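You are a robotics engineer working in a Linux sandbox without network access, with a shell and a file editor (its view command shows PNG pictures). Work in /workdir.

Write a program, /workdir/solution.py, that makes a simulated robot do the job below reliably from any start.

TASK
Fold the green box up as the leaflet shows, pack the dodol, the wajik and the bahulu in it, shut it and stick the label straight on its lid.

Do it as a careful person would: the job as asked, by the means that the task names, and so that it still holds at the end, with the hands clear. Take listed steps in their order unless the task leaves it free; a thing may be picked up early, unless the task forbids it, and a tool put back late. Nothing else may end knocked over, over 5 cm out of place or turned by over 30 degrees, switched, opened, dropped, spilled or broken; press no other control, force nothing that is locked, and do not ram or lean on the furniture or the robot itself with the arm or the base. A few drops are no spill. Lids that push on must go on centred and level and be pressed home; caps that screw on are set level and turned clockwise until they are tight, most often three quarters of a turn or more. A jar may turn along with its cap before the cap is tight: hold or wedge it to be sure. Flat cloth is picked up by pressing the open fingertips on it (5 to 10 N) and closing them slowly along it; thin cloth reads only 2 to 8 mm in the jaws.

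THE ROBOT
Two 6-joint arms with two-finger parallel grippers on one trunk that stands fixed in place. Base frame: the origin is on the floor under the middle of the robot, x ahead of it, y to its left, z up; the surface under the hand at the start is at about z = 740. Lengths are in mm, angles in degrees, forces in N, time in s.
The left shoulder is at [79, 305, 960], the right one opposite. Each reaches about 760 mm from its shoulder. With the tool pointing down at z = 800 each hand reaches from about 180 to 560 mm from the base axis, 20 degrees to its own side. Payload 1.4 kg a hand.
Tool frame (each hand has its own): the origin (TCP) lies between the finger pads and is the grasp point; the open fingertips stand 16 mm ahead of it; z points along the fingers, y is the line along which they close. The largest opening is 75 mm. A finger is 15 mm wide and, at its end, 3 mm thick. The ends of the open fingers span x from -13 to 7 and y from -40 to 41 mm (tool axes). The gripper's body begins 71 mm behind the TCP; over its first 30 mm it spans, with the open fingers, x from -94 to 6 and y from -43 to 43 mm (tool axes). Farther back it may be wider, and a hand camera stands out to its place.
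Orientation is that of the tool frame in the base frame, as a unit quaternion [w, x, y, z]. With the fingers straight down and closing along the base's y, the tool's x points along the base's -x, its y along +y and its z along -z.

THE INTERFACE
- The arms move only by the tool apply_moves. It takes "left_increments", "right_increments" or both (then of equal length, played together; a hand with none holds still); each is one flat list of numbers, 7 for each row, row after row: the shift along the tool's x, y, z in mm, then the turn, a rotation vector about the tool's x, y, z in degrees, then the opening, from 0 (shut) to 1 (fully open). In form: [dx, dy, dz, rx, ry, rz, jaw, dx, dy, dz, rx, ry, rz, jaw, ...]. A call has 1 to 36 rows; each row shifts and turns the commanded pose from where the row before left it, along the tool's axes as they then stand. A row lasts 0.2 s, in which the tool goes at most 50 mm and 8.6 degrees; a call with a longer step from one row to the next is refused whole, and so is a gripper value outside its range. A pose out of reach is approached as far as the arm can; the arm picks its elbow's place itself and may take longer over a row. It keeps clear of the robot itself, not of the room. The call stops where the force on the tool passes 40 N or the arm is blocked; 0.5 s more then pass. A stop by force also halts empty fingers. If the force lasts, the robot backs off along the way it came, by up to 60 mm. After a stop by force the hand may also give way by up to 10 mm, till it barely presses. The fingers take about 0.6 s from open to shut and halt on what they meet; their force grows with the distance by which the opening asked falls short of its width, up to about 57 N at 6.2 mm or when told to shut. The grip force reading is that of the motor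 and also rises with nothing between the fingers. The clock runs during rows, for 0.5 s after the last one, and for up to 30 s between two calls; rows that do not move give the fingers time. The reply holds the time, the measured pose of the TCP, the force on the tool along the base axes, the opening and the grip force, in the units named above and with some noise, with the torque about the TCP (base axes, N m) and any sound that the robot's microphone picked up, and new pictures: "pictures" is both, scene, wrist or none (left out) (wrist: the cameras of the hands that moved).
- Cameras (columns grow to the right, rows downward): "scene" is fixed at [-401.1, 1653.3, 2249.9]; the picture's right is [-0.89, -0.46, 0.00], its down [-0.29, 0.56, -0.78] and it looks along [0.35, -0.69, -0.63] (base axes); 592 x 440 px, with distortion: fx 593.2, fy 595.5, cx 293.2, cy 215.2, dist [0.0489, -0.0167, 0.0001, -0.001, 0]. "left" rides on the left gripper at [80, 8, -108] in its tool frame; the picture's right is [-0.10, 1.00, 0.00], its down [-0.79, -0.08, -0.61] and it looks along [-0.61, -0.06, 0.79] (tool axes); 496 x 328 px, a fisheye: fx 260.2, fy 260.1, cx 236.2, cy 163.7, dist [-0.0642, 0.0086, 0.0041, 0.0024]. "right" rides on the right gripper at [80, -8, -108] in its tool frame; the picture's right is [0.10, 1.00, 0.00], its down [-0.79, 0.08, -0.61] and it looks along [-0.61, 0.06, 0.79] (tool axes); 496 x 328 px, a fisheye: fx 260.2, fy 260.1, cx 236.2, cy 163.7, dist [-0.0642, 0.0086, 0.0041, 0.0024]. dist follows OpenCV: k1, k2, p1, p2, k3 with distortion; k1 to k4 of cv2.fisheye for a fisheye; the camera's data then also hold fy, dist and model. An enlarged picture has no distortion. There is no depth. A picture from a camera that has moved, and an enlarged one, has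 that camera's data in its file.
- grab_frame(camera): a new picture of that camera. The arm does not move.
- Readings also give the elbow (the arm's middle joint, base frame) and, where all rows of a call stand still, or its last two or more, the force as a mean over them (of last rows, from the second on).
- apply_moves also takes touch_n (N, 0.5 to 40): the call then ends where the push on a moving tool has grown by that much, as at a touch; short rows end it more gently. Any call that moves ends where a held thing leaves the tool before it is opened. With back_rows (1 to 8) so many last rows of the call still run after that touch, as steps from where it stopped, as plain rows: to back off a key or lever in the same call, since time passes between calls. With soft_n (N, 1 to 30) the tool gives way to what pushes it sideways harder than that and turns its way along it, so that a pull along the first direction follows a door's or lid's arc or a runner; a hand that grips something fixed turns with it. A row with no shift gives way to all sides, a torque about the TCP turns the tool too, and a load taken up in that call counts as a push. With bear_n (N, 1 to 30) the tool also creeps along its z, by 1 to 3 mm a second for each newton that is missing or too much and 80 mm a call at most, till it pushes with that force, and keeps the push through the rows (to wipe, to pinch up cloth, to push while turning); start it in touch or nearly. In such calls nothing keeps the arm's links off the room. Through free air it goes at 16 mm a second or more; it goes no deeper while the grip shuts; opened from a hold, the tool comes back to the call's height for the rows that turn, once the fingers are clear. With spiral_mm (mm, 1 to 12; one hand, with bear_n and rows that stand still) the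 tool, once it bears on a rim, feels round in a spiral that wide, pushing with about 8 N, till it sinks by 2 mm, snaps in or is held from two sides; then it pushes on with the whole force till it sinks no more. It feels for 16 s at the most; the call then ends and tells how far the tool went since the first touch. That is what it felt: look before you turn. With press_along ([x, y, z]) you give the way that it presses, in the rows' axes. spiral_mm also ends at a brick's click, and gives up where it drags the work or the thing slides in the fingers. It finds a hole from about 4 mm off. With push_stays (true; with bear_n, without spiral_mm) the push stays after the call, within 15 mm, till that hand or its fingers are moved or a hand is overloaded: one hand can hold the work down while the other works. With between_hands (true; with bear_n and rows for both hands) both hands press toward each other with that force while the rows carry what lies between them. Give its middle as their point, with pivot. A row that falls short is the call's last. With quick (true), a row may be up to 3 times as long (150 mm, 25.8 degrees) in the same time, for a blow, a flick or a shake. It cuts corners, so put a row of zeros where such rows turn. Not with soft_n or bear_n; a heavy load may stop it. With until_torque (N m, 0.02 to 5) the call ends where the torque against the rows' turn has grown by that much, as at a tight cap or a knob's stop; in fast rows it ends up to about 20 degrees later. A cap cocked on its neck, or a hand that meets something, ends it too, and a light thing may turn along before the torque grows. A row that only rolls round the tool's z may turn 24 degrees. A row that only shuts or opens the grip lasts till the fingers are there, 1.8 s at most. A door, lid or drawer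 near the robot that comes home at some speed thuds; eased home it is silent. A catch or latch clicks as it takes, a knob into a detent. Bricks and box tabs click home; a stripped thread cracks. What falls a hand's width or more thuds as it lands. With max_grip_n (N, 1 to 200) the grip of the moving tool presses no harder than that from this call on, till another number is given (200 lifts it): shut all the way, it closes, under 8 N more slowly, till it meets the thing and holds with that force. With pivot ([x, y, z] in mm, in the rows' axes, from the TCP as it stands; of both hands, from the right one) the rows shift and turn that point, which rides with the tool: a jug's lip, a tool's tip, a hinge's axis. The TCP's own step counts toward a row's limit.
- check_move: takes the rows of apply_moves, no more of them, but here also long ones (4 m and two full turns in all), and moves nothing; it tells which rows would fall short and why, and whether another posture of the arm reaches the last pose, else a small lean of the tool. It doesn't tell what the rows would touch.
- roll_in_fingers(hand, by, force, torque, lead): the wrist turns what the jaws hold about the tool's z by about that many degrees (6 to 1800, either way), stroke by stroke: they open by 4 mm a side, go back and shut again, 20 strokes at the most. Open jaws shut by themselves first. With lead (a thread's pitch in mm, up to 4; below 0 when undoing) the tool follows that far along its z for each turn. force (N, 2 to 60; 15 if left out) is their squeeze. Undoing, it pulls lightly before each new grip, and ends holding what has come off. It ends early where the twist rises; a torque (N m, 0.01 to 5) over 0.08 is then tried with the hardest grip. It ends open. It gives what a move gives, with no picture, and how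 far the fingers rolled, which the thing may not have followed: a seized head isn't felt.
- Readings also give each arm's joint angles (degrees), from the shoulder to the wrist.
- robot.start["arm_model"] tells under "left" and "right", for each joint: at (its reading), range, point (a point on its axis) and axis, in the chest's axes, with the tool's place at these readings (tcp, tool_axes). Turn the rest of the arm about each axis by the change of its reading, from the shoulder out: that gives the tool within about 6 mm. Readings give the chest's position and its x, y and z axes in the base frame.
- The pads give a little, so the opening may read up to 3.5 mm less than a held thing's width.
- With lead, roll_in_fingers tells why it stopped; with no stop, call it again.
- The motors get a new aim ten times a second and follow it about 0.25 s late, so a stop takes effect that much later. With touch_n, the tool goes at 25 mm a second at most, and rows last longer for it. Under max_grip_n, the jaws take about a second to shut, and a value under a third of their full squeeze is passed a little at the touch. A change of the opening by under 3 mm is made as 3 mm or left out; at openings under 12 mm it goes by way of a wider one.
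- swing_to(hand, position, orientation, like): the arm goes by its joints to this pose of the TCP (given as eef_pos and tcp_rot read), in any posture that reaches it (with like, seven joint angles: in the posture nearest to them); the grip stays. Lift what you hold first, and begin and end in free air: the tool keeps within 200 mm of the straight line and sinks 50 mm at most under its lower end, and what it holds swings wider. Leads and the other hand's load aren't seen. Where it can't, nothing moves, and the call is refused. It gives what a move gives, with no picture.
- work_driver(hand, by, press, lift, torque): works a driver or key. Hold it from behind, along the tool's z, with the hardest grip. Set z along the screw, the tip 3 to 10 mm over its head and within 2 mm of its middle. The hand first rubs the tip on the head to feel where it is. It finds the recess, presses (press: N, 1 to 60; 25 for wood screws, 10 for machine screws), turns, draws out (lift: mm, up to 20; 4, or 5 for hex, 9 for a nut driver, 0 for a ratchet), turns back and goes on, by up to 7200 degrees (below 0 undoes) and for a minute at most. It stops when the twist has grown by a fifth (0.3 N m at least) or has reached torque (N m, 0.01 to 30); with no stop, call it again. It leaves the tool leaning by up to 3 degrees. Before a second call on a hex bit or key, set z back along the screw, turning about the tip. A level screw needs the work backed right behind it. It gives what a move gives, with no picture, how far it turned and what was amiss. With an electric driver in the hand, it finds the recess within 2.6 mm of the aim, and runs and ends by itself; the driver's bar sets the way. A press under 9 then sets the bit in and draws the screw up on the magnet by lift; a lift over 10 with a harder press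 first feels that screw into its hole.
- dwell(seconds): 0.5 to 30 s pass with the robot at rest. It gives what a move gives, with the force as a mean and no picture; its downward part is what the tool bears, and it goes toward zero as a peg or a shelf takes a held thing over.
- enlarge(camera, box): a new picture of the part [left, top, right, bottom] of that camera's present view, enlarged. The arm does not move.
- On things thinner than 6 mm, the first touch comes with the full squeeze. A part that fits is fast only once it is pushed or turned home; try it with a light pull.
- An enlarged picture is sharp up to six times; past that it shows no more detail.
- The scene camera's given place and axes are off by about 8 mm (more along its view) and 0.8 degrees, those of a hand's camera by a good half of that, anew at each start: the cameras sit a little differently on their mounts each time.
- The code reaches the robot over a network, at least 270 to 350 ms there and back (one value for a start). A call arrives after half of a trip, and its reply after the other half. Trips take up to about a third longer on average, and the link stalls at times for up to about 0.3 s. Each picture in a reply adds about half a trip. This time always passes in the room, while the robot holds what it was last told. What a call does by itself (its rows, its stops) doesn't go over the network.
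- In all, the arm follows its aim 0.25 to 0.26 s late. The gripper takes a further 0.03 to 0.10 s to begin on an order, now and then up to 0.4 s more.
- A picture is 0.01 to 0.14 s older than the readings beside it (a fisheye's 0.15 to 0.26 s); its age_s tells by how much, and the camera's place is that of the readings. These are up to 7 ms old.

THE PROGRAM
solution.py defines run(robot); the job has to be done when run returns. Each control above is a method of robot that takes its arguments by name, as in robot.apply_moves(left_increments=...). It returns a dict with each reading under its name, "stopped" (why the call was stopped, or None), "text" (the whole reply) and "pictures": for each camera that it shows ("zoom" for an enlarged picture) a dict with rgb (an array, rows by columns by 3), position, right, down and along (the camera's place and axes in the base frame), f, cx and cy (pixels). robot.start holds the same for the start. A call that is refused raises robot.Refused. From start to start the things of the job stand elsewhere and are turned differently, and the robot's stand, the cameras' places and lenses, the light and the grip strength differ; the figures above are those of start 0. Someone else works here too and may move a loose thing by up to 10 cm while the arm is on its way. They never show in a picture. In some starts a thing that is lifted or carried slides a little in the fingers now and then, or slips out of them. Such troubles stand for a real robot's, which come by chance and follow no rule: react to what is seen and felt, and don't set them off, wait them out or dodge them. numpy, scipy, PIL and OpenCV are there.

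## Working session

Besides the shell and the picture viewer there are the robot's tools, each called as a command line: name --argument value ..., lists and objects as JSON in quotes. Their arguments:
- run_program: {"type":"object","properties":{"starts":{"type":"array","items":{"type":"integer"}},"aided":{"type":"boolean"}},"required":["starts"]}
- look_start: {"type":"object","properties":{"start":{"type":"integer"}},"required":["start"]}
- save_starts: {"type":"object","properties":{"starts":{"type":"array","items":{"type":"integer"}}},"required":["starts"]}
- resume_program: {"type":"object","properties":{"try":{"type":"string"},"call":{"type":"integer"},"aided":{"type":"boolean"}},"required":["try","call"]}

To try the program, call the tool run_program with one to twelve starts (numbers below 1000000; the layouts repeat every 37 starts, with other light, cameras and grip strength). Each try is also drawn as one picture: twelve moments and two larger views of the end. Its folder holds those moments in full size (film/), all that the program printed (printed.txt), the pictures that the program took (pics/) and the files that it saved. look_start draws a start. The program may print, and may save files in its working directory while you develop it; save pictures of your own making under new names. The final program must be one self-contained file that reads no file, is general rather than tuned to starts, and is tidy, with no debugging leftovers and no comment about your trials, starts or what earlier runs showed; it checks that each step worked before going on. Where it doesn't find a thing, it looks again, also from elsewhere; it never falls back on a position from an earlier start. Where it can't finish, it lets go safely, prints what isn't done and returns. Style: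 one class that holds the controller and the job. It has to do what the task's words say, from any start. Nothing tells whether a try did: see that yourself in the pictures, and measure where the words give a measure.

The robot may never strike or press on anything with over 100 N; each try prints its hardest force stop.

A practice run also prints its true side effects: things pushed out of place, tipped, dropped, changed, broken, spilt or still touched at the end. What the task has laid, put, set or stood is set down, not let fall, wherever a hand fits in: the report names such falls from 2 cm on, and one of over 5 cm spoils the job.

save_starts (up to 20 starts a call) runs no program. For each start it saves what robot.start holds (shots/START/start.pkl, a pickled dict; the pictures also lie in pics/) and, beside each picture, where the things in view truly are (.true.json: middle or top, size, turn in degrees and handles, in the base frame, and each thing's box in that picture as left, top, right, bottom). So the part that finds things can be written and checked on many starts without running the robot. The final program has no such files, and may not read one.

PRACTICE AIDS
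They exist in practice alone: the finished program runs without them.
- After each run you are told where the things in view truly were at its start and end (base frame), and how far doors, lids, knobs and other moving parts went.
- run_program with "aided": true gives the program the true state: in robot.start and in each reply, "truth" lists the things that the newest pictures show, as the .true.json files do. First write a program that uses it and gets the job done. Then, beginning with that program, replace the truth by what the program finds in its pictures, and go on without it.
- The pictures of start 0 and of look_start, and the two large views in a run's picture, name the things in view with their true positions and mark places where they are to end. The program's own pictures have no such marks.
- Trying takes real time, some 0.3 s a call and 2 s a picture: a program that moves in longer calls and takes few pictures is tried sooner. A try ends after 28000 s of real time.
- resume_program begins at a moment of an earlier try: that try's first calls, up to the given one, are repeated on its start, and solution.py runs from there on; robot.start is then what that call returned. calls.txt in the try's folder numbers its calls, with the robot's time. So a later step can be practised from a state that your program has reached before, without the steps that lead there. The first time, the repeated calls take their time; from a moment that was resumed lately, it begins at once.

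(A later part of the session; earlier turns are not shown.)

```bash
cd /workdir; cat src/01_const.py src/10_arm.py; cat ex/x6.py; cat ex/res.py
```

```text
# The blank, lying flat. Each panel: its parent, the way in which it extends from its crease,
# the crease's distance from the middle along that way, and its outline from crease end to crease end.
HALF_CARD = 1.5
FLOOR_X, FLOOR_Y, WALL = 98.3, 54.1, 63.1
EAR = [(95, 57), (143, 58), (147, 62), (147, 100), (122, 114), (95, 115.2)]
MIDDLE_PANELS = {
    "front": ("floor", -Y, 54.1, [(-97, -54.1), (-97, -117.3), (-11, -117.3), (-7.5, -109.5), (0, -106.5),
                                  (7.5, -109.5), (11, -117.3), (97, -117.3), (97, -54.1)]),
    "back": ("floor", Y, 54.1, [(97, 54.1), (97, 117.2), (-97, 117.2), (-97, 54.1)]),
    "lid": ("back", Y, 117.2, [(88, 117.2), (88, 221.8), (-88, 221.8), (-88, 117.2)]),
    "tuck": ("lid", Y, 221.8, [(83.5, 221.8), (83.5, 262), (81, 271), (75, 277), (67, 280), (-67, 280),
                               (-75, 277), (-81, 271), (-83.5, 262), (-83.5, 221.8)]),
}
SIDE_PANELS = {
    "front ear": ("front", 95, [(x, -y) for x, y in EAR[::-1]]),
    "back ear": ("back", 95, EAR),
    "outer": ("floor", 98.3, [(98.3, -55.5), (161.3, -55.5), (161.3, 55.5), (98.3, 55.5)]),
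    "top": ("outer", 161.3, [(161.3, -53.5), (168.1, -53.5), (168.1, 53.5), (161.3, 53.5)]),
    "inner": ("top", 168.1, [(168.1, -51.5), (232, -49), (232, 49), (168.1, 51.5)]),
    "wing": ("lid", 87, [(87, 118), (100, 123), (115, 132), (130, 146), (143.5, 165), (143.5, 197), (87, 216.8)]),
}
SLOT = [(89, 17), (89, 39.5), (94, 39.5), (94, 17), (89, 17)]

# The sweets in the order of packing, with the hues of their wrappers (0 is red, 1 yellow), and the things' sizes.
SWEETS = {"dodol": (0.15, 0.55), "wajik": (0.55, 1.0), "bahulu": (-0.3, 0.15)}
SWEET, FEEDER, LABEL = np.array([46.0, 85, 18]), np.array([118.0, 120, 75]), np.array([60.0, 80])

# The left gripper's outline as its camera sees it when it is open, from the fingertips.
GRIPPER_OUTLINE = [
    [(6.5, -62, -75), (7.4, -61.1, -71.3), (7.4, -55.1, -56.6), (7.1, -47.6, -38), (6.7, -44.4, -28.9),
     (6, -40.2, -1.3), (6, -37.5, -1.3), (-7.3, -37.5, -1.6), (-37.1, -37.5, -44.1), (-48.4, -37.5, -60.8)],
    [(-36.4, 37.5, -47.6), (-8.8, 37.5, -3.4), (6, 37.5, -1.3), (6, 40.2, -1.3), (7.2, 44.4, -29.9),
     (7.6, 49.8, -44), (7.1, 59.8, -67), (6.4, 60.6, -80.6)],
    [(2.3, -17.9, -88.6), (2.3, -1, -88.6)],
    [(8.4, 3.1, -81.7), (8.5, 21, -81.7)],
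]

PALM = np.array([5.0, 0, -83])

# For each joint: how far its motor and its gear give (degrees per N m), and its dead band from friction.
SOFTNESS = 1 / np.radians([80, 80, 80, 10, 10, 10])
GIVE = np.array([0.1, 0.03, 0.04, 0.25, 0.55, 0.4])
DEAD_BAND = np.array([0.22, 0.9, 0.62, 0.63, 0.48, 0.5])
# How far the fingertips may be told beyond what they press on before the robot takes the arm for blocked.
LONGEST_LAG = 98.0
# What is learnt about an arm: joint offsets, pose of its base, pose of its camera, give under load.
ARM_MEAN = np.r_[np.zeros(18), 0, 0, -0.1, 0.6, 0.9, 0]
ARM_SPREAD = np.r_[np.full(6, 3.0), 1, 1, 1, 15, 15, 8, 0.4, 0.4, 0.4, 4, 4, 6, 0.01, 0.2, 0.3, 0.5, 0.5, 0.5]
LOOK_NOISE = np.r_[np.full(3, 0.15), np.full(3, 0.7)]
PLATE = (np.array([-150, -600, 801]), np.array([151, 600, 864]))

# A crease: its stiffness (N mm per degree and mm of length), the share of a bend that stays, the bend
# that springs back whole, and the time in which that part sets too while the bend is held.
CREASE, SET_SHARE, YIELD, CREEP = 0.013, 0.6, 15.0, 10.0
# Flaps that are lifted off the table: their length, and where along the crease they can be taken.
FLAPS = {"front": (63.2, (-72, -45, 45, 72)), "tuck": (58.2, (-48, 0, 48)),
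         **{f"{h} inner": (60.0, (0,)) for h in HANDS}, **{f"{h} wing": (56.5, (181 * SIDE[h],)) for h in HANDS}}
HOLD, PINCH_HOLD, LEVER_PRESS, PINCH_PRESS, SWEET_GRIP, TWIST = 15.0, 7.0, 19.0, 3.8, 4.0, 450.0
FLAP_TIME, WALL_TIME, RIDGE_PRESS = 14, 18, 28.0
# Grips on a sweet: how far the hand leans along it, and how far from its middle it is taken.
GRIP_LEANS, GRIP_OFFSETS = (0, 14, -14, 24, -24, 31, -31, 42, -42, 55, -55), (0, 8, -8, 15, -15, 26, -26)
# How far from the label's middle the fingertips hold it and how far it follows them as they leave; the middle of the shut lid's top.
LABEL_GRIP, LABEL_DRAG, LID = 23.0, 3.0, np.array([0, 1.8, WALL + 2 * HALF_CARD])


class Snag(Exception):
    """A step that did not go as planned."""


def to(goal=None, **more):
    """A waypoint: goal (pose of the fingertips), force, at (where it acts), jaw, step, rows, angles (of the box)."""
    return dict(more, goal=goal)


def aimed(along, x):
    """The turn of a hand with its fingers along a way and its camera toward x."""
    along = unit(along)
    x = unit(x - along * dot(along, np.asarray(x, float))[..., None])
    return np.stack(np.broadcast_arrays(x, np.cross(along, x), along), -1)


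def placed(turn, place, at=(0, 0, 0)):
    """The pose with this turn that puts the hand's point `at` on a place."""
    return pose(turn, place) @ shift(-np.asarray(at, float))


def choices(*lists):
    """All the combinations of some values, as one array for each list."""
    return [v.ravel() for v in np.meshgrid(*(np.asarray(v) for v in lists), indexing="ij")]


def uprights(tilts=(14, 28)):
    """Turns of a hand that points more or less down, and their tilts."""
    tilt, way, roll = choices((0, *tilts), range(0, 360, 45), range(0, 360, 45))
    tilt, way, roll = (v[(tilt > 0) | (way == 0)] for v in (tilt, way, roll))
    return spin(np.c_[cos(way), sin(way), 0 * way], tilt) @ spin(Z, roll) @ spin(Y, 180), tilt


def block(place, size):
    return place, size * (-0.5, -0.5, 0), size * (0.5, 0.5, 1)


def box_distance(points, low, high):
    gap = np.maximum(low - points, points - high)
    return norm(np.maximum(gap, 0)) + np.minimum(gap.max(-1), 0)


class Packer:
    """The controller of the two arms, and the job."""

    def __init__(self, robot):
        self.robot = robot
        self.reply = robot.start
        self.arms = {h: self.read_arm(h) for h in HANDS}
        self.build_blank()
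        self.build_gripper()
        self.angles = dict.fromkeys(self.panels, 0.0)
        self.unsure = dict.fromkeys(list(self.panels)[1:], 0.2)
        self.box_places = []
        self.touched = True
        self.looks = []
        self.obstacles = {}
        self.things = {}
        self.packed = {}
        self.failures = {}
        self.table_edge = 0.0
        self.random = np.random.default_rng(0)
        for h in HANDS:
            self.resync(h)

    # ---------------------------------------------------------------- kinematics

    def read_arm(self, h):
        model = self.robot.start["arm_model"][h]
        used = [0, 1, 3, 4, 5, 6]
        chest = np.array(self.robot.start["chest position"]).round(-1)
        a = SimpleNamespace(at=np.array(model["at"])[used], range=np.array(model["range"])[used],
                            points=np.array(model["point"])[used] + chest,
                            axes=unit(np.array(model["axis"])[used]))
        a.tool = pose(Rotation.from_matrix(np.transpose(model["tool_axes"])).as_matrix(),
                      model["tcp"] + chest) @ shift(0, 0, TIP)
        a.cross = np.cross(np.eye(3), a.axes[:, None])
        a.wrist = a.points[5] + a.axes[5] * dot(a.points[4] - a.points[5], a.axes[5])
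        a.ahead = np.cross(a.axes[1], Z) * np.sign(dot(np.cross(a.axes[1], Z), a.points[1] - a.points[0]))
        a.mount = inv(self.read_pose(h)) @ camera_pose(self.robot.start["pictures"][h])
        a.learnt, a.mean, a.weight = ARM_MEAN.copy(), ARM_MEAN.copy(), np.diag(ARM_SPREAD ** -2.0)
        a.jaw, a.load, a.white = self.reply[h + "_grip_width"], 0, None
        a.told, a.adrift = self.read_pose(h), False
        return a

    def read_pose(self, h):
        w, x, y, z = self.reply[h + "_tcp_rot"]
        return pose(Rotation.from_quat([x, y, z, w]).as_matrix(), self.reply[h + "_eef_pos"]) @ shift(0, 0, TIP)

    @staticmethod
    def chain(a, q):
        """Fingertip poses, joint points and joint axes for rows of joint angles."""
        turn, place = np.broadcast_to(np.eye(3), q.shape[:-1] + (3, 3)), np.zeros(3)
        s, c = sin(q - a.at)[..., None, None], cos(q - a.at)[..., None, None]
        points, axes = [], []
        for i, k in enumerate(a.cross):
            axes.append(turn @ a.axes[i])
            points.append(turn @ a.points[i] + place)
            turn = turn @ (np.eye(3) + s[..., i, :, :] * k + (1 - c[..., i, :, :]) * (k @ k))
            place = points[-1] - turn @ a.points[i]
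        return pose(turn, place) @ a.tool, np.stack(points, -2), np.stack(axes, -2)

    def solve(self, a, goal):
        """Joint angles for fingertip poses, and how many degrees they stay within the arm's reach."""
        def signed(u, v, axis):
            return np.degrees(np.arctan2(dot(np.cross(u, v), axis), dot(u, v) - dot(u, axis) * dot(v, axis)))

        def flat(v, ahead=a.ahead):
            return dot(v, ahead) + 1j * v[..., 2]

        wrist = goal[..., :3, :3] @ carry(inv(a.tool), a.wrist) + goal[..., :3, 3]
        ahead = unit((wrist - a.points[0]) * (1, 1, 0))
        roll = goal[..., :3, :3] @ (a.tool[:3, :3].T @ a.axes[5])
        pitch = np.angle(flat(roll, ahead) / flat(a.axes[5]))
        upper, fore = flat(a.points[2] - a.points[1]), flat(a.points[3] - a.points[2])
        reach = (flat(wrist - a.points[0], ahead) - flat(a.points[1] - a.points[0])
                 - flat(a.wrist - a.points[3]) * np.exp(1j * pitch))
        inner = (abs(reach) ** 2 - abs(upper) ** 2 - abs(fore) ** 2) / (2 * abs(upper * fore))
        elbow = -np.arccos(np.clip(inner, -1, 1)) - np.angle(fore / upper)
        shoulder = np.angle(reach / (upper + fore * np.exp(1j * elbow)))
        sense = a.axes[1:4] @ np.cross(a.ahead, Z)
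        q = np.zeros(goal.shape[:-2] + (6,)) + a.at
        q[..., 0] += signed(a.ahead, ahead, a.axes[0])
        q[..., 1:4] += np.degrees(np.stack([shoulder, elbow, pitch - shoulder - elbow], -1)) * np.sign(sense)
        q[..., 3] = wrap(q[..., 3])
        axes = self.chain(a, q)[2]
        q[..., 4] += signed(axes[..., 5, :], roll, axes[..., 4, :])
        tool, _, axes = self.chain(a, q)
        q[..., 5] = wrap(q[..., 5] + signed(tool[..., :3, 0], goal[..., :3, 0], axes[..., 5, :]))
        spare = np.minimum(q - a.range[:, 0], a.range[:, 1] - q).min(-1)
        return q, np.minimum(np.minimum(spare, 162 - q[..., 2]), (0.89 - inner) * 150)

    def torques(self, a, q, force=None, at=None):
        """Joint torques (N m): of the arm's own weight, or of a force at a point of the hand."""
        tool, points, axes = self.chain(a, q)
        if force is not None:
            point = (tool[..., :3, :3] @ at[..., None])[..., 0] + tool[..., :3, 3]
            return dot(np.cross(point[..., None, :] - points, force[..., None, :]), axes) / 1000
        masses = ((1.2, points[..., 1:3, :].mean(-2), 1), (1.0, points[..., 2:4, :].mean(-2), 2),
                  (0.4, points[..., 4, :], 3), (1.0, carry(tool, (-40, 0, -126)), 5))
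        return sum(dot(np.cross(centre[..., None, :] - points, -9.81 * mass * Z), axes) * (np.arange(6) <= link)
                   for mass, centre, link in masses) / 1000

    @staticmethod
    def base(a, learnt):
        return shift(a.points[0]) @ motion(learnt[6:12]) @ shift(-a.points[0])

    def true_pose(self, a, q, learnt):
        """Where the fingertips truly are when the motors of the unloaded arm read q."""
        return self.base(a, learnt) @ self.chain(a, q + learnt[:6] + learnt[18:] * self.torques(a, q))[0]

    def motor_angles(self, h, goal):
        """The readings at which the fingertips truly are at these poses, and the reach to spare."""
        a = self.arms[h]
        true, spare = self.solve(a, inv(self.base(a, a.learnt)) @ goal)
        q = true - a.learnt[:6]
        q = q - a.learnt[18:] * self.torques(a, q)
        return q, np.minimum(spare, np.minimum(q - a.range[:, 0], a.range[:, 1] - q).min(-1))

    def joints(self, h):
        """The joint angles as read, less what the arm gives under the force that it exerts."""
        a = self.arms[h]
        return self.solve(a, self.read_pose(h))[0] - GIVE * a.push

    def where(self, h):
        """The true pose of the fingertips now."""
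        return self.true_pose(self.arms[h], self.joints(h), self.arms[h].learnt)

    def width(self, h):
        return self.reply[h + "_grip_width"]

    # ---------------------------------------------------------------- moving

    def resync(self, h):
        """Takes the hand's present pose for its aim."""
        a = self.arms[h]
        a.effort, a.push, a.sense = np.zeros(7), np.zeros(6), np.zeros(6)
        a.q, a.goal = self.joints(h), self.where(h)

    def anchor(self, h):
        """Tells a free hand an absolute pose, since a call that fell short leaves its commanded pose in doubt."""
        a, (place, turn, joints) = self.arms[h], (self.reply[h + key] for key in ("_eef_pos", "_tcp_rot", "_joint angles"))
        with suppress(self.robot.Refused):
            told = self.read_pose(h)
            self.reply = self.robot.swing_to(hand=h, position=list(place), orientation=list(turn), like=list(joints))
            a.told, a.adrift = told, False

    def expand(self, h, ways, step):
        """Rows (pose, effort, jaw) that lead the hand through the waypoints. An effort is force, at and twist."""
        a = self.arms[h]
        goal, effort, jaw, rows = a.goal, a.effort, a.jaw, []
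        for way in ways if isinstance(ways, list) else [ways]:
            way = way if isinstance(way, dict) else to(way)
            end = goal if way["goal"] is None else way["goal"]
            end_effort = np.r_[way.get("force", effort[:3]), way.get("at", effort[3:6]),
                               way.get("twist", 0 if "force" in way else effort[6])]
            turn, line = six(inv(goal) @ end)[:3], end[:3, 3] - goal[:3, 3]
            if abs(way.get("jaw", jaw) - jaw) >= 3 or way.get("jaw") in (0, OPEN):
                jaw = way["jaw"]
            landing = -line[2] / 6 * (end[2, 3] - abs(end[2, 1]) * jaw / 2 < TABLE + 12)
            n = max(way.get("rows", 1), int(np.ceil(max(norm(line) / way.get("step", step), norm(turn) / 7.5, landing) - 1e-6)))
            for t in np.arange(1, n + 1) / n:
                rows.append((pose(goal[:3, :3] @ spin(turn, t), goal[:3, 3] + line * t), effort + (end_effort - effort) * t, jaw))
            goal, effort = end, end_effort
        return rows

    def move(self, plans, step=30, **options):
        """Leads one hand or both through their waypoints, allowing for friction and for the soft joints."""
        plans = {h: self.expand(h, ways, step) for h, ways in plans.items()}
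        solved = {}
        for h, rows in plans.items():
            a = self.arms[h]
            goals, efforts, _ = map(np.array, zip(*rows))
            q, spare = self.motor_angles(h, goals)
            if spare.min() < -1.5:
                raise Snag(f"the {h} hand can't reach there")
            tips, _, axes = self.chain(a, q)
            pushes = self.torques(a, q, efforts[:, :3], efforts[:, 3:6]) + axes[..., 2] * efforts[:, 6:] / 1000
            lag = norm((self.chain(a, q + pushes * (SOFTNESS + GIVE))[0] - tips)[:, :3, 3])
            solved[h] = q, pushes * LONGEST_LAG / np.maximum(lag, LONGEST_LAG)[:, None]
        orders = {}
        for h, (q, pushes) in solved.items():
            a, orders[h] = self.arms[h], []
            for angles, a.push, (a.goal, a.effort, a.jaw) in zip(q, pushes, plans[h]):
                a.q, a.sense = angles, np.clip(a.sense + (angles - a.q) / 0.25, -1, 1)
                orders[h].append(self.order(a))
        self.send(orders, **options)

    @staticmethod
    def order(a):
        """The joint angles and the opening that an arm has to be told."""
        return a.q + DEAD_BAND * a.sense + a.push * (SOFTNESS + GIVE), 0 if a.load else a.jaw

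    def settle(self, *hands, times=2, within=1.0):
        """Nudges the joints that friction has left off their aim."""
        for _ in range(times):
            orders = {}
            for h in hands:
                a = self.arms[h]
                if norm(a.goal[:3, 3] - self.where(h)[:3, 3]) < within:
                    continue
                off = a.q - self.joints(h)
                further = np.where(off * a.sense > 0, a.sense + off / DEAD_BAND, np.sign(off))
                a.sense = np.where(abs(off) > (0.08, 0.08, 0.08, 0.2, 0.2, 0.3), further, a.sense)
                orders[h] = [self.order(a)]
            if orders:
                self.send(orders)

    def send(self, orders, **options):
        """Plays rows of joint angles and openings. A flap that shifts in the fingers halts a call, which is then taken up again."""
        orders = {**{h: [self.order(a)] for h, a in self.arms.items() if a.push.any()}, **orders}
        count, aims, done = max(map(len, orders.values())), {}, 0
        for h, order in orders.items():
            a, (q, jaws) = self.arms[h], zip(*order, *order[-1:] * (count - len(order)))
            aims[h] = self.chain(a, np.clip(q, a.range[:, 0] + 0.4, a.range[:, 1] - 0.4))[0], jaws
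        while done < count:
            rows, reached = {h: [] for h in aims}, []
            while done < count:
                steps = {h: six(shift(0, 0, TIP) @ inv(self.arms[h].told) @ aims[h][0][done] @ shift(0, 0, -TIP)) for h in aims}
                n = 1 + int(max(max(norm(step[:3]) / 8.5, norm(step[3:]) / 49) for step in steps.values()))
                if len(reached) + n > 36:
                    break
                for h, (poses, jaws) in aims.items():
                    parts = motion(steps[h] * np.arange(n + 1)[:, None] / n)
                    rows[h] += [[*d[3:], *d[:3], min(jaws[done] / OPEN, 1)] for d in six(inv(parts[:-1]) @ parts[1:])]
                    self.arms[h].told = poses[done]
                reached, done = reached + [done] * n, done + 1
            self.reply = self.robot.apply_moves(**{h + "_increments": np.ravel(r).tolist() for h, r in rows.items()}, **options)
            fault = self.reply["stopped"] or next((k + str(v) for k, v in self.reply.items() if "out of reach" in k), "")
            row = re.search(r"row (\d+).*held thing left", fault)
            for h in aims if fault else ():
                a = self.arms[h]
                a.told, a.adrift = (self.read_pose(h), False) if self.reply["stopped"] else (a.told, True)
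            if row and not any(self.arms[h].load for h in aims):
                done = min(reached[min(int(row[1]), len(reached) - 1)], count - 1)
            elif fault:
                for h in aims:
                    self.resync(h)
                raise Snag("the arm stopped: " + fault)

    def await_jaws(self, h):
        """Gives closing fingers the time to meet what is between them."""
        for _ in range(5):
            before = self.width(h)
            self.send({h: [self.order(self.arms[h])]})
            if before - self.width(h) < 0.5:
                return

    def wait(self, seconds):
        self.reply = self.robot.dwell(seconds=seconds)
SNAP = '^(roll).*:(lean|press|leave)'
def clicks(s): return vars(s.robot).get('clicks', 0)
def _roll(s, job):
    s.begin(job); s.hold(job); h = job.hand; c = clicks(s); a = s.arms[h]
    for phase in ('over', 'down', 'lean'): s.play(job, phase, max_grip_n=200)
    ways = job.step.phases['press']; job.step.phases['touch'] = ways[:2]; s.play(job, 'touch'); job.step.phases['press'] = ways[2:]
    f = job.place[:3, :3] @ ways[-1]['force']; f = f / abs(f[2])
    for n in (9, 14): s.move({h: to(force=f * n, rows=4)}); s.state(f'f{n}', h)
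    s.play(job, 'press'); say('   push', a.push, 'of', s.torques(a, a.q, a.effort[:3], a.effort[3:6]), 'along', s.where(h)[:3, 2] @ job.place[:3, :3] * 100)
    def probe(tag, f):
        if clicks(s) == c:
            try: f()
            except Snag as e: say('SNAG', e)
            s.state(tag, h)
    probe('held', lambda: s.wait(10))
    probe('light', lambda: s.move({h: to(jaw=0, rows=10)}, max_grip_n=4))
    def bear(n):
        way = inv(a.told)[:3, :3] @ unit(a.told[:3, 3] - s.read_pose(h)[:3, 3])
        s.reply = s.robot.apply_moves(**{h + '_increments': [0, 0, 0, 0, 0, 0, 0] * 30}, bear_n=n, press_along=way.tolist(), push_stays=True)
        say('   BEAR', ' / '.join(l for l in s.reply['text'].split('\n') if not re.match('(left|right|chest|truth)', l))[:400])
    if not SIM(s):
        probe('bear', lambda: bear(30)); probe('held', lambda: s.wait(8))
        probe('hard', lambda: s.move({h: to(jaw=0, rows=5)}, max_grip_n=200))
    s.play(job, 'leave', max_grip_n=200); s.end(job)
Dev.roll = _roll
def probe(p):
    for _ in range(3):
        step = p.roll_step('left'); job = p.arrange(step, p.box)
        p.advance([(0, step)])
        if job: break
    p.state('end')
def run(robot):
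    p = resumed(robot, '/workdir/runs/028_start13/ck19_call234.pkl')
    try: probe(p)
    except Exception: say(traceback.format_exc())
def resumed(robot, path):
    state, start, truth, n = pickle.load(open(path, 'rb'))
    p = Dev.__new__(Dev); p.__dict__.update(state); p.robot = Spy(robot); p.robot.start, p.robot.n = start, n; p.robot.truth = {**truth, **p.robot.truth}
    return p
```

```bash
cd /workdir; cat ex/dev.py ex/x2.py; cat smoke.py; ls runs/028_start13 | head -50
```

```text
import os, pickle, re, time, traceback
np.set_printoptions(precision=1, suppress=True, linewidth=220)
START = int(re.findall(r'start(\d+)', os.getcwd() + 'start0')[0])
OUT = open('out.txt', 'w', buffering=1)
def short(k): return ''.join(w[0] for w in k.split()) if ' ' in k else k
def say(*a): __import__('builtins').print(*a, file=OUT)
class Spy:
    def __init__(s, robot):
        s.r, s.start, s.n, s.truth, s.Refused = robot, robot.start, 0, {}, robot.Refused
        s.note(robot.start)
    def note(s, r):
        s.fresh = {t['name']: t for t in r.get('truth', [])}; s.truth.update(s.fresh); vars(s).setdefault('lately', set()).update(s.fresh)
        for k, v in r.items():
            if ('sound' in k or 'heard' in k or 'micro' in k): say('   SOUND', k, v)
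            if 'out of reach' in k: say('   STOPPED', k, v)
        for l in r.get('text', '').split('\n'):
            if re.search('click|thud|sound|hear|microph|crack', l): say('   TEXT', l[:200]); s.clicks = vars(s).get('clicks', 0) + ('click' in l)
        if r.get('stopped'): say('   STOPPED', r['stopped'])
        return r
    def __getattr__(s, k):
        f = getattr(s.r, k)
        def g(**kw): s.n += 1; return s.note(f(**kw))
        return g
class Dev(Packer):
    def __init__(s, robot):
        s.views = []; super().__init__(Spy(robot))
    def now(s, n): return s.robot.truth.get('green box ' + {'front': 'front wall', 'back': 'back wall', 'tuck': 'tuck flap'}.get(n, n.replace('inner', 'inner wall').replace('outer', 'outer wall').replace('top', 'wall top').replace('wing', 'lid wing')), {}).get('now', 0.0)
    def cheat(s):
        for n in list(s.panels)[1:]: s.angles[n] = s.now(n)
    def state(s, tag, *hs):
        o = f"[{s.robot.n}] {tag} t={s.reply['t']}"
        B = s.box
        for h in hs:
            M = s.where(h); o += f" | {h[0]} tip{carry(inv(B), M[:3, 3])} err{(M[:3, 3] - s.arms[h].goal[:3, 3]) @ B[:3, :3]} F{s.reply[h + '_wrist_force'] @ B[:3, :3]} w{s.width(h)} g{s.reply.get(h + '_gripper_force', 0):.0f}"
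        tr = s.robot.fresh.values()
        say(o, *[f"B{t['centre'][0]:.0f},{t['centre'][1]:.0f},{t['centre'][2]:.0f},{t['yaw']:.0f},{t['tilt']}" for t in tr if t['name'] == 'green box'],
            *[''.join(w[0] for w in t['name'].split()[2:]) + '=%.1f' % t['now'] for t in sorted(tr, key=lambda t: t['name']) if 'now' in t and abs(t['now']) > .5])
    def look(s, h, view=None, guesses=({},)):
        view = view or s.shoot(h); t = time.time(); n = len(s.box_places)
        a0, u0, b0 = dict(s.angles), dict(s.unsure), s.box_places[-1:]; f = super().look(h, view, guesses)
        s.views.append(dict(h=h, n=s.robot.n, reply={k: v for k, v in s.reply.items() if k not in ('pictures', 'text')}, camera=view.camera, q=view.q, truth=dict(s.robot.truth), angles=a0, unsure=u0, guesses=guesses, learnt={k: s.arms[k].learnt for k in HANDS}, box=b0, balls=view.balls, fit=f and dict(eye=f.eye, normal=f.normal, pull=f.pull), place=len(s.box_places) - 1))
        say(f"  look {h} [{s.robot.n}]", 'NONE' if f is None else f"hits {f.hits} {f.share:.2f} misfit {s.looks[-1].misfit:.0f} place {s.box_places[-1]} {'NEW' * (len(s.box_places) > n)} " + ' '.join(f'{short(k)}={v:.0f}({s.now(k):.0f})~{f.doubt[k]:.1f}' for k, v in f.angles.items() if abs(v - s.now(k)) > 3 or k in guesses[0]), f'{time.time() - t:.1f}s')
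        return f
    def dump(s):
        pickle.dump(dict(views=s.views, start={k: v for k, v in s.robot.start.items()}, learnt={h: s.arms[h].learnt for h in HANDS}), open('log.pkl', 'wb'))
def run(robot):
    p = Dev(robot)
    try: experiment(p)
    except Exception: say(traceback.format_exc())
    p.dump()
def _begin(s, job):
    g = job.step.goals[job.index, 0]
    say(f"=== {job.step.title} by {job.hand} t={s.reply['t']} cost {job.cost:.0f} along {g[:3, 2] * 10} box {s.box_places[-1]}", 'to %s' % np.r_[job.way[-1, :2, 3], heading(job.way[-1])] if hasattr(job, 'way') else ''); Packer.begin(s, job)
def _play(s, job, phase, scale=1.0, **o):
    Packer.play(s, job, phase, scale, **o); s.state(f'{phase} x{scale:.2f}', job.hand, *([job.holder.hand] if job.holder else []))
Dev.begin, Dev.play = _begin, _play
def _recover(s, e): say('SNAG', e); Packer.recover(s, e)
Dev.recover = _recover
def print(*a): pass
import glob
def _begin(s, job):
    c = vars(s).setdefault('count', {}); key = job.step.title
    if key.split()[0] in ('roll', 'raise', 'shut', 'lift', 'bend', 'push'): c[key] = c.get(key, 0) + (1 if key[:4] in 'roll shut' else .4)
    g = job.step.goals[job.index, 0]
    say(f"=== {job.step.title} by {job.hand} t={s.reply['t']} cost {job.cost:.0f} along {g[:3, 2] * 10} box {s.box_places[-1]}", 'to %s' % np.r_[job.way[-1, :2, 3], heading(job.way[-1])] if hasattr(job, 'way') else ''); Packer.begin(s, job)
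def _play(s, job, phase, **o):
    Packer.play(s, job, phase, **o); s.state(phase, job.hand, *([job.holder.hand] if job.holding else []))
    if re.search(SNAP, job.step.title + ':' + phase): zoom(s, s.where(job.hand)[:3, 3], job.step.title + ':' + phase)
def zoom(s, point, tag='', half=46):
    if SIM(s): return
    c = s.robot.start['pictures']['scene']; u, v = np.clip(project(c, carry(inv(camera_pose(c)), point)), 50, (540, 390))
    r = s.robot.enlarge(camera='scene', box=[int(u - half), int(v - half * .75), int(u + half), int(v + half * .75)])
    im = cv2.resize(r['pictures']['zoom']['rgb'][..., ::-1], (400, 300), interpolation=cv2.INTER_AREA); cv2.putText(im, f'{s.robot.n} {tag}', (4, 14), 0, .45, (0, 255, 255), 1); cv2.imwrite(f'z{s.robot.n:04d}.png', im)
Dev.begin, Dev.play = _begin, _play
SNAP = '^(roll|raise|bend|peel|lay|shut).*:(over|down|squeeze|leave|on|off|tuck|home)'
def _recover(s, e): say('SNAG', e); Packer.recover(s, e)
Dev.recover = _recover
def print(*a): pass
def SIM(p): return 'err' in vars(p.robot.r)
def _fit_mount(p, view):
    if not SIM(p): return Packer.fit_mount(p, view)
    h = view.hand; a = p.arms[h]
    a.mean[12:18] = a.learnt[12:18] = p.robot.r.err[h][12:18] + p.random.normal(0, 1, 6) * np.repeat((.08, .5), 3); a.weight[12:18, 12:18] = np.diag(np.repeat((.1, .6), 3) ** -2.)
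Dev.fit_mount = _fit_mount
def true_pose_of(p, name, z=TABLE):
    t = p.robot.truth[name]; return vars(p).get('offset', np.eye(4)) @ planar(*t['centre'][:2], t['yaw'], z)
def report_things(p):
    for name, (far, place) in [*p.things.items(), *((k, (0, p.box @ v)) for k, v in p.packed.items())]:
        key = {'feeder': 'label feeder'}.get(name, name)
        if key in p.robot.truth:
            d = inv(true_pose_of(p, key)) @ place; say(f'   thing {name} far {far:.0f} at {place[:2, 3]} {heading(place):.0f} off {d[:2, 3]} {wrap(2 * heading(d)) / 2:.1f}')
def start_up(p):
    p.get_bearings(); t = p.robot.truth['green box']; p.offset = p.box @ inv(planar(*t['centre'][:2], t['yaw']))
    say('edge', p.table_edge, 'offset', p.offset[:2, 3], heading(p.offset), 't', p.reply['t']); report_things(p)
def checkpoint(p, k):
    if SIM(p):
        v, p.views = p.views, []; log = p.robot.r.__dict__.pop('log', None)
        pickle.dump((p.__dict__ | dict(robot=None), p.robot.r, p.robot.n), open(f'ck{k}.pkl', 'wb')); p.views = v; p.robot.r.log = log
    else: pickle.dump((p.__dict__ | dict(robot=None, views=[]), p.robot.start, p.robot.truth, p.robot.n), open(f'ck{k}_call{p.robot.n}.pkl', 'wb')); p.dump()
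def true_place(s):
    M = true_pose_of(s, 'green box'); return np.r_[M[:2, 3], heading(M)]
def TN(n): return 'green box ' + {'front': 'front wall', 'back': 'back wall', 'tuck': 'tuck flap'}.get(n, n.replace('inner', 'inner wall').replace('outer', 'outer wall').replace('top', 'wall top').replace('wing', 'lid wing'))
def _inspect(s, h, after, *more):
    s.robot.lately = set(); ok = Packer.inspect(s, h, after, *more); off = wrap(s.box_places[-1] - true_place(s))
    fresh = [n for n in list(s.panels)[1:] if TN(n) in s.robot.lately]
    bad = {n: (round(s.angles[n]), round(s.now(n))) for n in fresh if 'top' not in n and abs(s.flap_angle(n) - s.now(n) - (s.now(n.replace('inner', 'top')) if 'inner' in n else 0)) > 9 + 5 * ('wing' in n or 'ear' in n)}
    if norm(off * (1, 1, 3)) > 12 and 'green box' in s.robot.lately: bad['place'] = off
    if bad or not ok: say('   INSPECT', ok, bad)
    if bad and CHEAT:
        s.angles.update({n: s.now(n) for n in fresh}); s.unsure = dict.fromkeys(s.unsure, 2.)
        if 'place' in bad: s.box_places.append(true_place(s)); s.adjust(); s.touched = True; s.look(h)
    return ok
CHEAT = True
def _anchor(s, h):
    a = s.read_pose(h); t = s.reply['t']; Packer.anchor(s, h); say('   ANCHOR', h, s.arms[h].adrift, six(inv(a) @ s.read_pose(h)), s.reply['t'] - t)
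Dev.anchor = _anchor
Dev.inspect = _inspect
def _persist(s, lack, one_try, tries):
    def f():
        s.k = vars(s).get('k', 0) + 1; checkpoint(s, s.k); say(f'steps {s.k} {lack}')
        if s.reply['t'] > LIMIT or s.k > STEPS or max([0, *vars(s).get('count', {}).values()]) > REPEAT: raise Over
        try: return one_try()
        except (Snag, Over): raise
        except Exception: say(traceback.format_exc()); s.errors = vars(s).get('errors', 0) + 1; raise Snag('error') if s.errors < 3 else Over
    Packer.persist(s, lack, f, tries)
Dev.persist = _persist
def stages(p):
    p.persist('fold', p.fold_tray, 75); say('TRAY DONE')
    for name in SWEETS: p.persist(name, lambda: p.pack(name), 12); report_things(p)
    p.persist('shut', p.shut_lid, 20); p.persist('label', p.stick_label, 5); say('ALL DONE')
def experiment(p, first=0):
    if not first: start_up(p); checkpoint(p, 0)
    try: stages(p)
    except (Over, Snag) as e: say('END', repr(e))
    p.state('end')
LIMIT, STEPS, REPEAT = 1700, 99, 1.9
def split(s, job, phase, **o):
    ways = job.step.phases[phase]
    for k, w in enumerate(ways): job.step.phases[f'{phase}{k}'] = [w]; s.play(job, f'{phase}{k}', **o)
"""smoke.py ckfile : runs solution.py against an ideal fake robot (exceptions only)"""
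import sys, os, pickle, numpy as np
from scipy.spatial.transform import Rotation as R
state, start, truth, n = pickle.load(open(sys.argv[1], 'rb')); N = sys.argv[1].split('start')[1].split('/')[0]
os.makedirs(f'/workdir/sim/out/smoke_start{N}', exist_ok=True); os.chdir(f'/workdir/sim/out/smoke_start{N}')
class Fake:
    Refused = RuntimeError
    def __init__(s): s.r = dict(state['reply']); s.r['pictures'] = {**start['pictures'], 'zoom': start['pictures']['scene']}; s.start = s.r; s.r['stopped'] = None
    def apply_moves(s, **k):
        s.r = dict(s.r)
        for h in ('left', 'right'):
            rows = np.reshape(k.get(h + '_increments', []), (-1, 7)); w, x, y, z = s.r[h + '_tcp_rot']; q = R.from_quat([x, y, z, w]); p = np.array(s.r[h + '_eef_pos'])
            for row in rows:
                assert 0 <= row[6] <= 1; p = p + q.apply(row[:3]); q = q * R.from_rotvec(row[3:6], degrees=True); s.r[h + '_grip_width'] = max(2, row[6] * 75)
            s.r[h + '_eef_pos'] = p; s.r[h + '_tcp_rot'] = q.as_quat()[[3, 0, 1, 2]]
        s.r['t'] += 1; return s.r
    def __getattr__(s, k): return lambda **kw: s.r
G = {}; exec(open('/workdir/solution.py').read(), G); G['run'](Fake()); print(open('out.txt').read()[-int(sys.argv[2]) if len(sys.argv) > 2 else -1500:])
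calls.txt
ck0_call40.pkl
ck10_call129.pkl
ck11_call140.pkl
ck12_call147.pkl
ck13_call159.pkl
ck14_call172.pkl
ck15_call184.pkl
ck16_call195.pkl
ck17_call209.pkl
ck18_call219.pkl
ck19_call234.pkl
ck1_call40.pkl
ck20_call258.pkl
ck21_call278.pkl
ck2_call50.pkl
ck3_call60.pkl
ck4_call70.pkl
ck5_call80.pkl
ck6_call92.pkl
ck7_call99.pkl
ck8_call109.pkl
ck9_call119.pkl
film
film.png
log.pkl
out.txt
pics
printed.txt
solution.py
z0227.png
z0232.png
z0240.png
z0243.png
z0245.png
z0255.png
z0264.png
z0266.png
z0268.png
```

```bash
cd /workdir; cat > /tmp/p1.py <<'E'
from ed import edit
edit('30_plan.py',
("""                twists = np.array([abs(np.cross(step.goals[job.index, :, :3, 3] - spots[:, None, :3, 3], step.forces)[..., 2]).max(1)
                                   for job in found])""",
"""                twists = np.array([abs(np.cross(step.goals[job.index, :, :3, 3] - spots[:, None, :3, 3], drag(step.forces))[..., 2]).max(1)
                                   for job in found])"""),
("""-job.step.hold * Z - row[1][:3] * (0.5, 0.5, 0))""", """-job.step.hold * Z - drag(row[1][:3]) / 2)"""))
edit('01_const.py', ("def block(place, size):", '''def drag(force):
    """The level part of a force on the box, less the friction that its downward part makes."""
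    level = force * (1, 1, 0)
    return level * np.clip(1 + 0.3 * force[..., 2] / (norm(level) + 0.01), 0, 1)[..., None]


def block(place, size):'''))
E
PYTHONPATH=. python3 /tmp/p1.py; ./mk.sh x6; timeout 300 python3 smoke.py runs/028_start13/ck19_call234.pkl 3000
```

```text
-62,742,-103,0 lfe=74.2 liw=53.7 llw=0.6 low=49.7 rbe=67.9 rfe=75.6 riw=25.9 rwt=0.6
[241] lean t=784.2 | l tip[-100.9   26.4    7. ] err[ -5.9  -7.5 -18.5] F[-0.3 -0.7 -0.7] w2 g0 | r tip[167.2 -49.5 -56.1] err[ 41.1 -49.5 -57.5] F[ 0.5 -0.3 -1. ] w45.0 g42 B464,-62,742,-103,0 lfe=74.2 liw=53.7 llw=0.6 low=49.7 rbe=67.9 rfe=75.6 riw=25.9 rwt=0.6
[243] touch t=785.2 | l tip[-108.8   11.2  -23.5] err[-13.8 -22.7 -40.9] F[-0.3 -0.7 -0.7] w14.0 g0 | r tip[167.2 -49.5 -56.1] err[ 41.1 -49.5 -57.5] F[ 0.5 -0.3 -1. ] w45.0 g42 B464,-62,742,-103,0 lfe=74.2 liw=53.7 llw=0.6 low=49.7 rbe=67.9 rfe=75.6 riw=25.9 rwt=0.6
[244] f9 t=786.2 | l tip[-117.3   -4.9  -42.6] err[-22.3 -38.8 -60. ] F[-0.3 -0.7 -0.7] w14.0 g0 B464,-62,742,-103,0 lfe=74.2 liw=53.7 llw=0.6 low=49.7 rbe=67.9 rfe=75.6 riw=25.9 rwt=0.6
[245] f14 t=787.2 | l tip[-126.1  -21.9  -60.5] err[-31.1 -55.8 -78. ] F[-0.3 -0.7 -0.7] w14.0 g0 B464,-62,742,-103,0 lfe=74.2 liw=53.7 llw=0.6 low=49.7 rbe=67.9 rfe=75.6 riw=25.9 rwt=0.6
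[246] press t=788.2 | l tip[-132.7  -35.   -73. ] err[-37.7 -68.9 -90.5] F[-0.3 -0.7 -0.7] w14.0 g0 | r tip[167.2 -49.5 -56.1] err[ 41.1 -49.5 -57.5] F[ 0.5 -0.3 -1. ] w45.0 g42 B464,-62,742,-103,0 lfe=74.2 liw=53.7 llw=0.6 low=49.7 rbe=67.9 rfe=75.6 riw=25.9 rwt=0.6
   push [-0.9  7.4  3.2  1.1 -0.1 -0. ] of [-1.4 11.6  5.1  1.7 -0.1 -0. ] along [ -9.8  55.8 -82.4]
[248] held t=788.2 | l tip[-132.7  -35.   -73. ] err[-37.7 -68.9 -90.5] F[-0.3 -0.7 -0.7] w14.0 g0 B464,-62,742,-103,0 lfe=74.2 liw=53.7 llw=0.6 low=49.7 rbe=67.9 rfe=75.6 riw=25.9 rwt=0.6
[249] light t=789.2 | l tip[-132.7  -35.   -73. ] err[-37.7 -68.9 -90.5] F[-0.3 -0.7 -0.7] w2 g0 B464,-62,742,-103,0 lfe=74.2 liw=53.7 llw=0.6 low=49.7 rbe=67.9 rfe=75.6 riw=25.9 rwt=0.6
   BEAR taken
[250] bear t=790.2 | l tip[-132.7  -35.   -73. ] err[-37.7 -68.9 -90.5] F[-0.3 -0.7 -0.7] w2 g0 B464,-62,742,-103,0 lfe=74.2 liw=53.7 llw=0.6 low=49.7 rbe=67.9 rfe=75.6 riw=25.9 rwt=0.6
[251] held t=790.2 | l tip[-132.7  -35.   -73. ] err[-37.7 -68.9 -90.5] F[-0.3 -0.7 -0.7] w2 g0 B464,-62,742,-103,0 lfe=74.2 liw=53.7 llw=0.6 low=49.7 rbe=67.9 rfe=75.6 riw=25.9 rwt=0.6
[252] hard t=791.2 | l tip[-132.7  -35.   -73. ] err[-37.7 -68.9 -90.5] F[-0.3 -0.7 -0.7] w2 g0 B464,-62,742,-103,0 lfe=74.2 liw=53.7 llw=0.6 low=49.7 rbe=67.9 rfe=75.6 riw=25.9 rwt=0.6
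[253] leave t=792.2 | l tip[-97.1  34.2  87.2] err[-2.1  0.3 -5.2] F[-0.3 -0.7 -0.7] w30.0 g0 | r tip[167.2 -49.5 -56.1] err[ 41.1 -49.5 -57.5] F[ 0.5 -0.3 -1. ] w45.0 g42 B464,-62,742,-103,0 lfe=74.2 liw=53.7 llw=0.6 low=49.7 rbe=67.9 rfe=75.6 riw=25.9 rwt=0.6
  look left [257] NONE 1.7s
  look left [259] NONE 1.5s
  look right [262] NONE 1.3s
  look left [265] NONE 2.2s
  look left [267] NONE 2.4s
  look right [270] NONE 1.3s
  look left [272] NONE 1.0s
  look left [275] NONE 1.8s
  look right [278] NONE 1.7s
   INSPECT False {'left outer': (90, 50), 'left inner': (90, 54)}
[278] end t=807.2 B464,-62,742,-103,0 lfe=74.2 liw=53.7 llw=0.6 low=49.7 rbe=67.9 rfe=75.6 riw=25.9 rwt=0.6
```

resume_program --try "028_start13" --call 234 --aided true

```text
start 13: the program ran to its end; ended at 848 s after 23 calls; force stops 0; side effects: none; picture: runs/029_start13/film.png
truly, at the start (base frame, mm): green box middle [419.0, 20.0, 741.0], turned 156.0 degrees; dodol middle [578.0, 381.0, 749.0], turned 107.0 degrees; green box inside top [417.0, 17.0, 743.0], turned 156.0 degrees; wajik middle [562.0, 247.0, 749.0], turned 161.0 degrees; bahulu middle [400.0, 222.0, 749.0], turned 97.0 degrees; label middle [435.0, -444.0, 815.0], turned -57.0 degrees; green box lid middle [351.0, -135.0, 741.0], turned to -0.0 degrees (shut 90.0, open 0.0); green box right lid wing middle [250.0, -91.0, 741.0], turned to 0.0 degrees (shut 90.0, open 0.0); green box back wall middle [384.0, -58.0, 741.0], turned to -0.0 degrees (shut 90.0, open 0.0); green box tuck flap middle [319.0, -209.0, 741.0], turned to -0.0 degrees (shut 90.0, open 0.0); green box right back ear middle [276.0, -9.0, 741.0], turned to 0.0 degrees (shut 90.0, open 0.0); green box right front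 ear middle [344.0, 145.0, 741.0], turned to -0.0 degrees (shut 90.0, open 0.0); green box left lid wing middle [452.0, -179.0, 741.0], turned to 0.0 degrees (shut 90.0, open 0.0); green box front wall middle [453.0, 98.0, 741.0], turned to 0.0 degrees (shut 90.0, open 0.0); green box left back ear middle [494.0, -104.0, 741.0], turned to 0.0 degrees (shut 90.0, open 0.0); green box right outer wall middle [300.0, 72.0, 741.0], turned to -0.0 degrees (shut 90.0, open 0.0)
truly, at the end (base frame, mm): green box middle [505.0, -68.0, 742.0], turned -107.0 degrees; dodol middle [578.0, 381.0, 749.0], turned 107.0 degrees; green box inside top [509.0, -69.0, 743.0], turned -107.0 degrees; wajik middle [562.0, 247.0, 749.0], turned 161.0 degrees; bahulu middle [400.0, 222.0, 749.0], turned 97.0 degrees; label middle [435.0, -444.0, 815.0], turned -57.0 degrees; green box right lid wing middle [543.0, -194.0, 856.0], turned to 1.2 degrees (shut 90.0, open 0.0); green box right front ear middle [442.0, -154.0, 775.0], turned to 75.8 degrees (shut 90.0, open 0.0); green box right back ear middle [511.0, -178.0, 775.0], turned to 67.8 degrees (shut 90.0, open 0.0); green box right outer wall middle [468.0, -192.0, 742.0], turned to -0.0 degrees (shut 90.0, open 0.0); green box right wall top middle [458.0, -226.0, 742.0], turned to 1.0 degrees (shut 90.0, open 0.0); green box right inner wall middle [449.0, -255.0, 756.0], turned to 25.9 degrees (shut 90.0, open 0.0); green box lid middle [575.0, -89.0, 855.0], turned to -0.2 degrees (shut 90.0, open 0.0); green box front wall middle [449.0, -51.0, 772.0], turned to 81.5 degrees (shut 90.0, open 0.0); green box back wall middle [562.0, -85.0, 773.0], turned to 80.6 degrees (shut 90.0, open 0.0); green box left inner wall middle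 [537.0, 39.0, 808.0], turned to 72.0 degrees (shut 90.0, open 0.0)
truly, parts that move: green box lid turns from 90 (shut) to 0 (open) degrees: -0 at the start, -0.3 to 6.4 on the way, -0.2 at the end; green box right lid wing turns from 90 (shut) to 0 (open) degrees: 0 at the start, 0 to 1.4 on the way, 1.2 at the end; green box back wall turns from 90 (shut) to 0 (open) degrees: -0 at the start, -0 to 148.6 on the way, 80.6 at the end; green box tuck flap turns from 90 (shut) to 0 (open) degrees: -0 at the start, -11.8 to 51.8 on the way, 4.5 at the end; green box right back ear turns from 90 (shut) to 0 (open) degrees: 0 at the start, -29.5 to 115.3 on the way, 67.8 at the end; green box right front ear turns from 90 (shut) to 0 (open) degrees: -0 at the start, -11 to 129.1 on the way, 75.8 at the end; green box left lid wing turns from 90 (shut) to 0 (open) degrees: 0 at the start, 0 to 5.3 on the way, 0.6 at the end; green box front wall turns from 90 (shut) to 0 (open) degrees: 0 at the start, 0 to 141.7 on the way, 81.5 at the end
```

```bash
cd /workdir; cut -c1-330 runs/029_start13/out.txt; ls runs/029_start13
```

```text
=== roll left by left t=778.2 cost -73 along [ 3.7  5.  -7.8] box [ 464.7  -57.1 -102.2] 
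  look left [236] hits 236 0.85 misfit 1 place [ 464.6  -56.7 -102.1]  lfe=71(74)~1.1 lbe=75(95)~1.0 rfe=73(76)~1.9 0.1s
[239] over t=792.7 | l tip[-96.5   0.7  48.7] err[-3.7 -4.9 -7. ] F[0.2 0.  3.8] w66.2 g0 | r tip[130.6  -5.1   4.2] err[ 4.5 -5.1  2.7] F[ 1.4 -3.8 24.6] w44.9 g0 B464,-62,741,-103,0 lbe=89.2 lfe=89.2 liw=104.3 low=89.2 lwt=9.2 rbe=67.9 rfe=75.6 riw=25.9 rwt=0.6
[240] down t=796.6 | l tip[-89.9   6.8  47. ] err[ 0.4  1.2 19.9] F[-2.4 -4.5 15.8] w19.3 g48 | r tip[130.6  -4.8   4.1] err[ 4.4 -4.8  2.6] F[ 2.9 -3.1 23. ] w44.9 g0 B465,-62,741,-103,0 lbe=89.9 lfe=90.0 liw=128.8 low=90.4 lwt=20.2 rbe=67.9 rfe=75.6 riw=25.9 rwt=0.6
[241] lean t=800.1 | l tip[-91.7  31.2  37.5] err[ 3.8 -2.9 12.5] F[-2.6 -5.5  8.8] w14.8 g42 | r tip[130.8  -1.9   4. ] err[ 4.7 -1.9  2.5] F[ 2.6 -4.2 25. ] w45.1 g0 B477,-66,741,-107,0 lbe=89.9 lfe=89.9 liw=123.8 low=90.4 lwt=43.0 rbe=67.9 rfe=75.6 riw=25.9 rwt=0.6
[243] touch t=803.8 | l tip[-92.3  37.7  37.7] err[ 3.2  3.6 20.6] F[-3.  -9.3 15.9] w16.0 g22 | r tip[130.7  -1.2   4.1] err[ 4.6 -1.2  2.6] F[ 1.3 -2.5 22.9] w45.1 g0 B480,-66,741,-108,0 lbe=89.9 lfe=89.9 liw=123.3 low=90.3 lwt=42.2 rbe=67.9 rfe=75.6 riw=25.9 rwt=0.6
[244] f9 t=805.4 | l tip[-92.6  39.4  36.7] err[ 2.9  5.3 19.6] F[-4. -8. 19.] w15.3 g18 B481,-67,741,-108,0 lbe=89.9 lfe=89.9 liw=123.1 low=90.3 lwt=44.7 rbe=67.9 rfe=75.6 riw=25.9 rwt=0.6
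[245] f14 t=807.1 | l tip[-92.2  42.2  31.2] err[ 3.3  8.1 14.1] F[-3.1 -6.4 18.2] w15.3 g12 B481,-67,741,-108,0 lbe=89.9 lfe=89.9 liw=122.7 low=90.4 lwt=47.8 rbe=67.9 rfe=75.6 riw=25.9 rwt=0.6
[246] press t=809.0 | l tip[-91.7  44.1  24. ] err[ 3.8 10.   6.9] F[-2.9 -4.4 18.7] w15.5 g14 | r tip[130.7  -1.    4.1] err[ 4.5 -1.   2.6] F[ 1.1 -3.2 23.6] w45.1 g0 B481,-67,741,-108,0 lbe=89.9 lfe=89.9 liw=122.5 low=90.3 lwt=49.3 rbe=67.9 rfe=75.6 riw=25.9 rwt=0.6
   push [-0.9  7.4  3.2  1.1 -0.1 -0. ] of [-1.4 11.6  5.1  1.7 -0.1 -0. ] along [  0.9  78.3 -62.2]
[248] held t=820.6 | l tip[-92.9  44.1  22.8] err[ 2.6 10.   5.7] F[-0.2 -0.1 16.8] w13.9 g0 B481,-67,741,-108,0 lbe=89.5 lfe=89.5 liw=114.8 low=90.0 lwt=60.3 rbe=67.9 rfe=75.6 riw=25.9 rwt=0.6
[249] light t=823.8 | l tip[-93.4  44.   22.3] err[2.1 9.8 5.2] F[-1.6 -3.1 19.2] w10.2 g6 B481,-67,741,-108,0 lbe=89.9 lfe=89.9 liw=117.7 low=90.3 lwt=62.0 rbe=67.9 rfe=75.6 riw=25.9 rwt=0.6
   STOPPED stopped in row 18 (left hand): the arm was blocked; the commanded pose is now the measured one
   BEAR t: 828.1 / stops so far: 1 / stopped in row 18 (left hand): the arm was blocked; the commanded pose is now the measured one
[250] bear t=828.1 | l tip[-92.7  53.6  42.6] err[ 2.8 19.5 25.5] F[-0.9 -1.7  3.9] w10.5 g4 B488,-70,742,-103,0 lbe=89.5 lfe=89.5 liw=112.6 low=89.9 lwt=64.6 rbe=67.9 rfe=75.6 riw=25.9 rwt=0.6
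[251] held t=837.0 | l tip[-92.2  54.2  42.5] err[ 3.3 20.1 25.5] F[-0.8 -1.9  3.2] w10.5 g5 B488,-70,742,-103,0 lbe=89.5 lfe=89.5 liw=112.6 low=89.9 lwt=64.4 rbe=67.9 rfe=75.6 riw=25.9 rwt=0.6
[252] hard t=838.8 | l tip[-93.5  54.4  42.1] err[ 2.  20.3 25.1] F[ 0.4 -0.2  4.3] w8.5 g56 B489,-70,743,-103,1 lbe=89.5 lfe=89.5 liw=113.4 low=90.0 lwt=66.5 rbe=67.9 rfe=75.6 riw=25.9 row=-3.7 rwt=2.3
[253] leave t=842.1 | l tip[-90.5  35.  198.3] err[  5.    1.1 106.2] F[ 1.   0.5 -0.5] w29.8 g0 | r tip[127.7   3.    8.6] err[1.6 3.  7.1] F[ 0.4  0.7 -0.3] w45.4 g0 B491,-84,741,-105,0 fw=81.5 liw=72.4 llw=0.6 rbe=67.8 rfe=75.5 riw=25.9 rlw=1.2 rwt=1.1 tf=4.5
  look left [257] hits 306 0.80 misfit 3 place [ 507.   -60.3 -106. ] NEW lfe=71(90)~2.5 lbe=75(90)~1.9 lo=48(90)~0.8 lt=35(66)~2.8 li=73(72)~3.0 rfe=73(76)~2.5 0.6s
   INSPECT True {'left inner': (73, 72)}
[257] end t=847.6 B505,-68,742,-107,0 bw=80.6 fw=81.5 liw=72.0 rbe=67.8 rfe=75.8 riw=25.9 rlw=1.2 rwt=1.0
calls.txt
film
film.png
out.txt
pics
printed.txt
solution.py
z0242.png
z0247.png
z0254.png
```

```bash
cd /workdir; ls runs/029_start13/pics runs/029_start13/film; python3 mont.py v/m.png 3 1.3 runs/029_start13/z0242.png runs/029_start13/z0247.png runs/029_start13/z0254.png
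```

```text
runs/029_start13/film:
00_0s.png
01_29s.png
02_62s.png
03_113s.png
04_145s.png
05_187s.png
06_241s.png
07_317s.png
08_398s.png
09_579s.png
10_723s.png
11_848s.png

runs/029_start13/pics:
280_left.json
280_left.png
282_left.json
282_left.png
288_zoom.json
288_zoom.png
294_zoom.json
294_zoom.png
301_zoom.json
301_zoom.png
304_left.json
304_left.png
```

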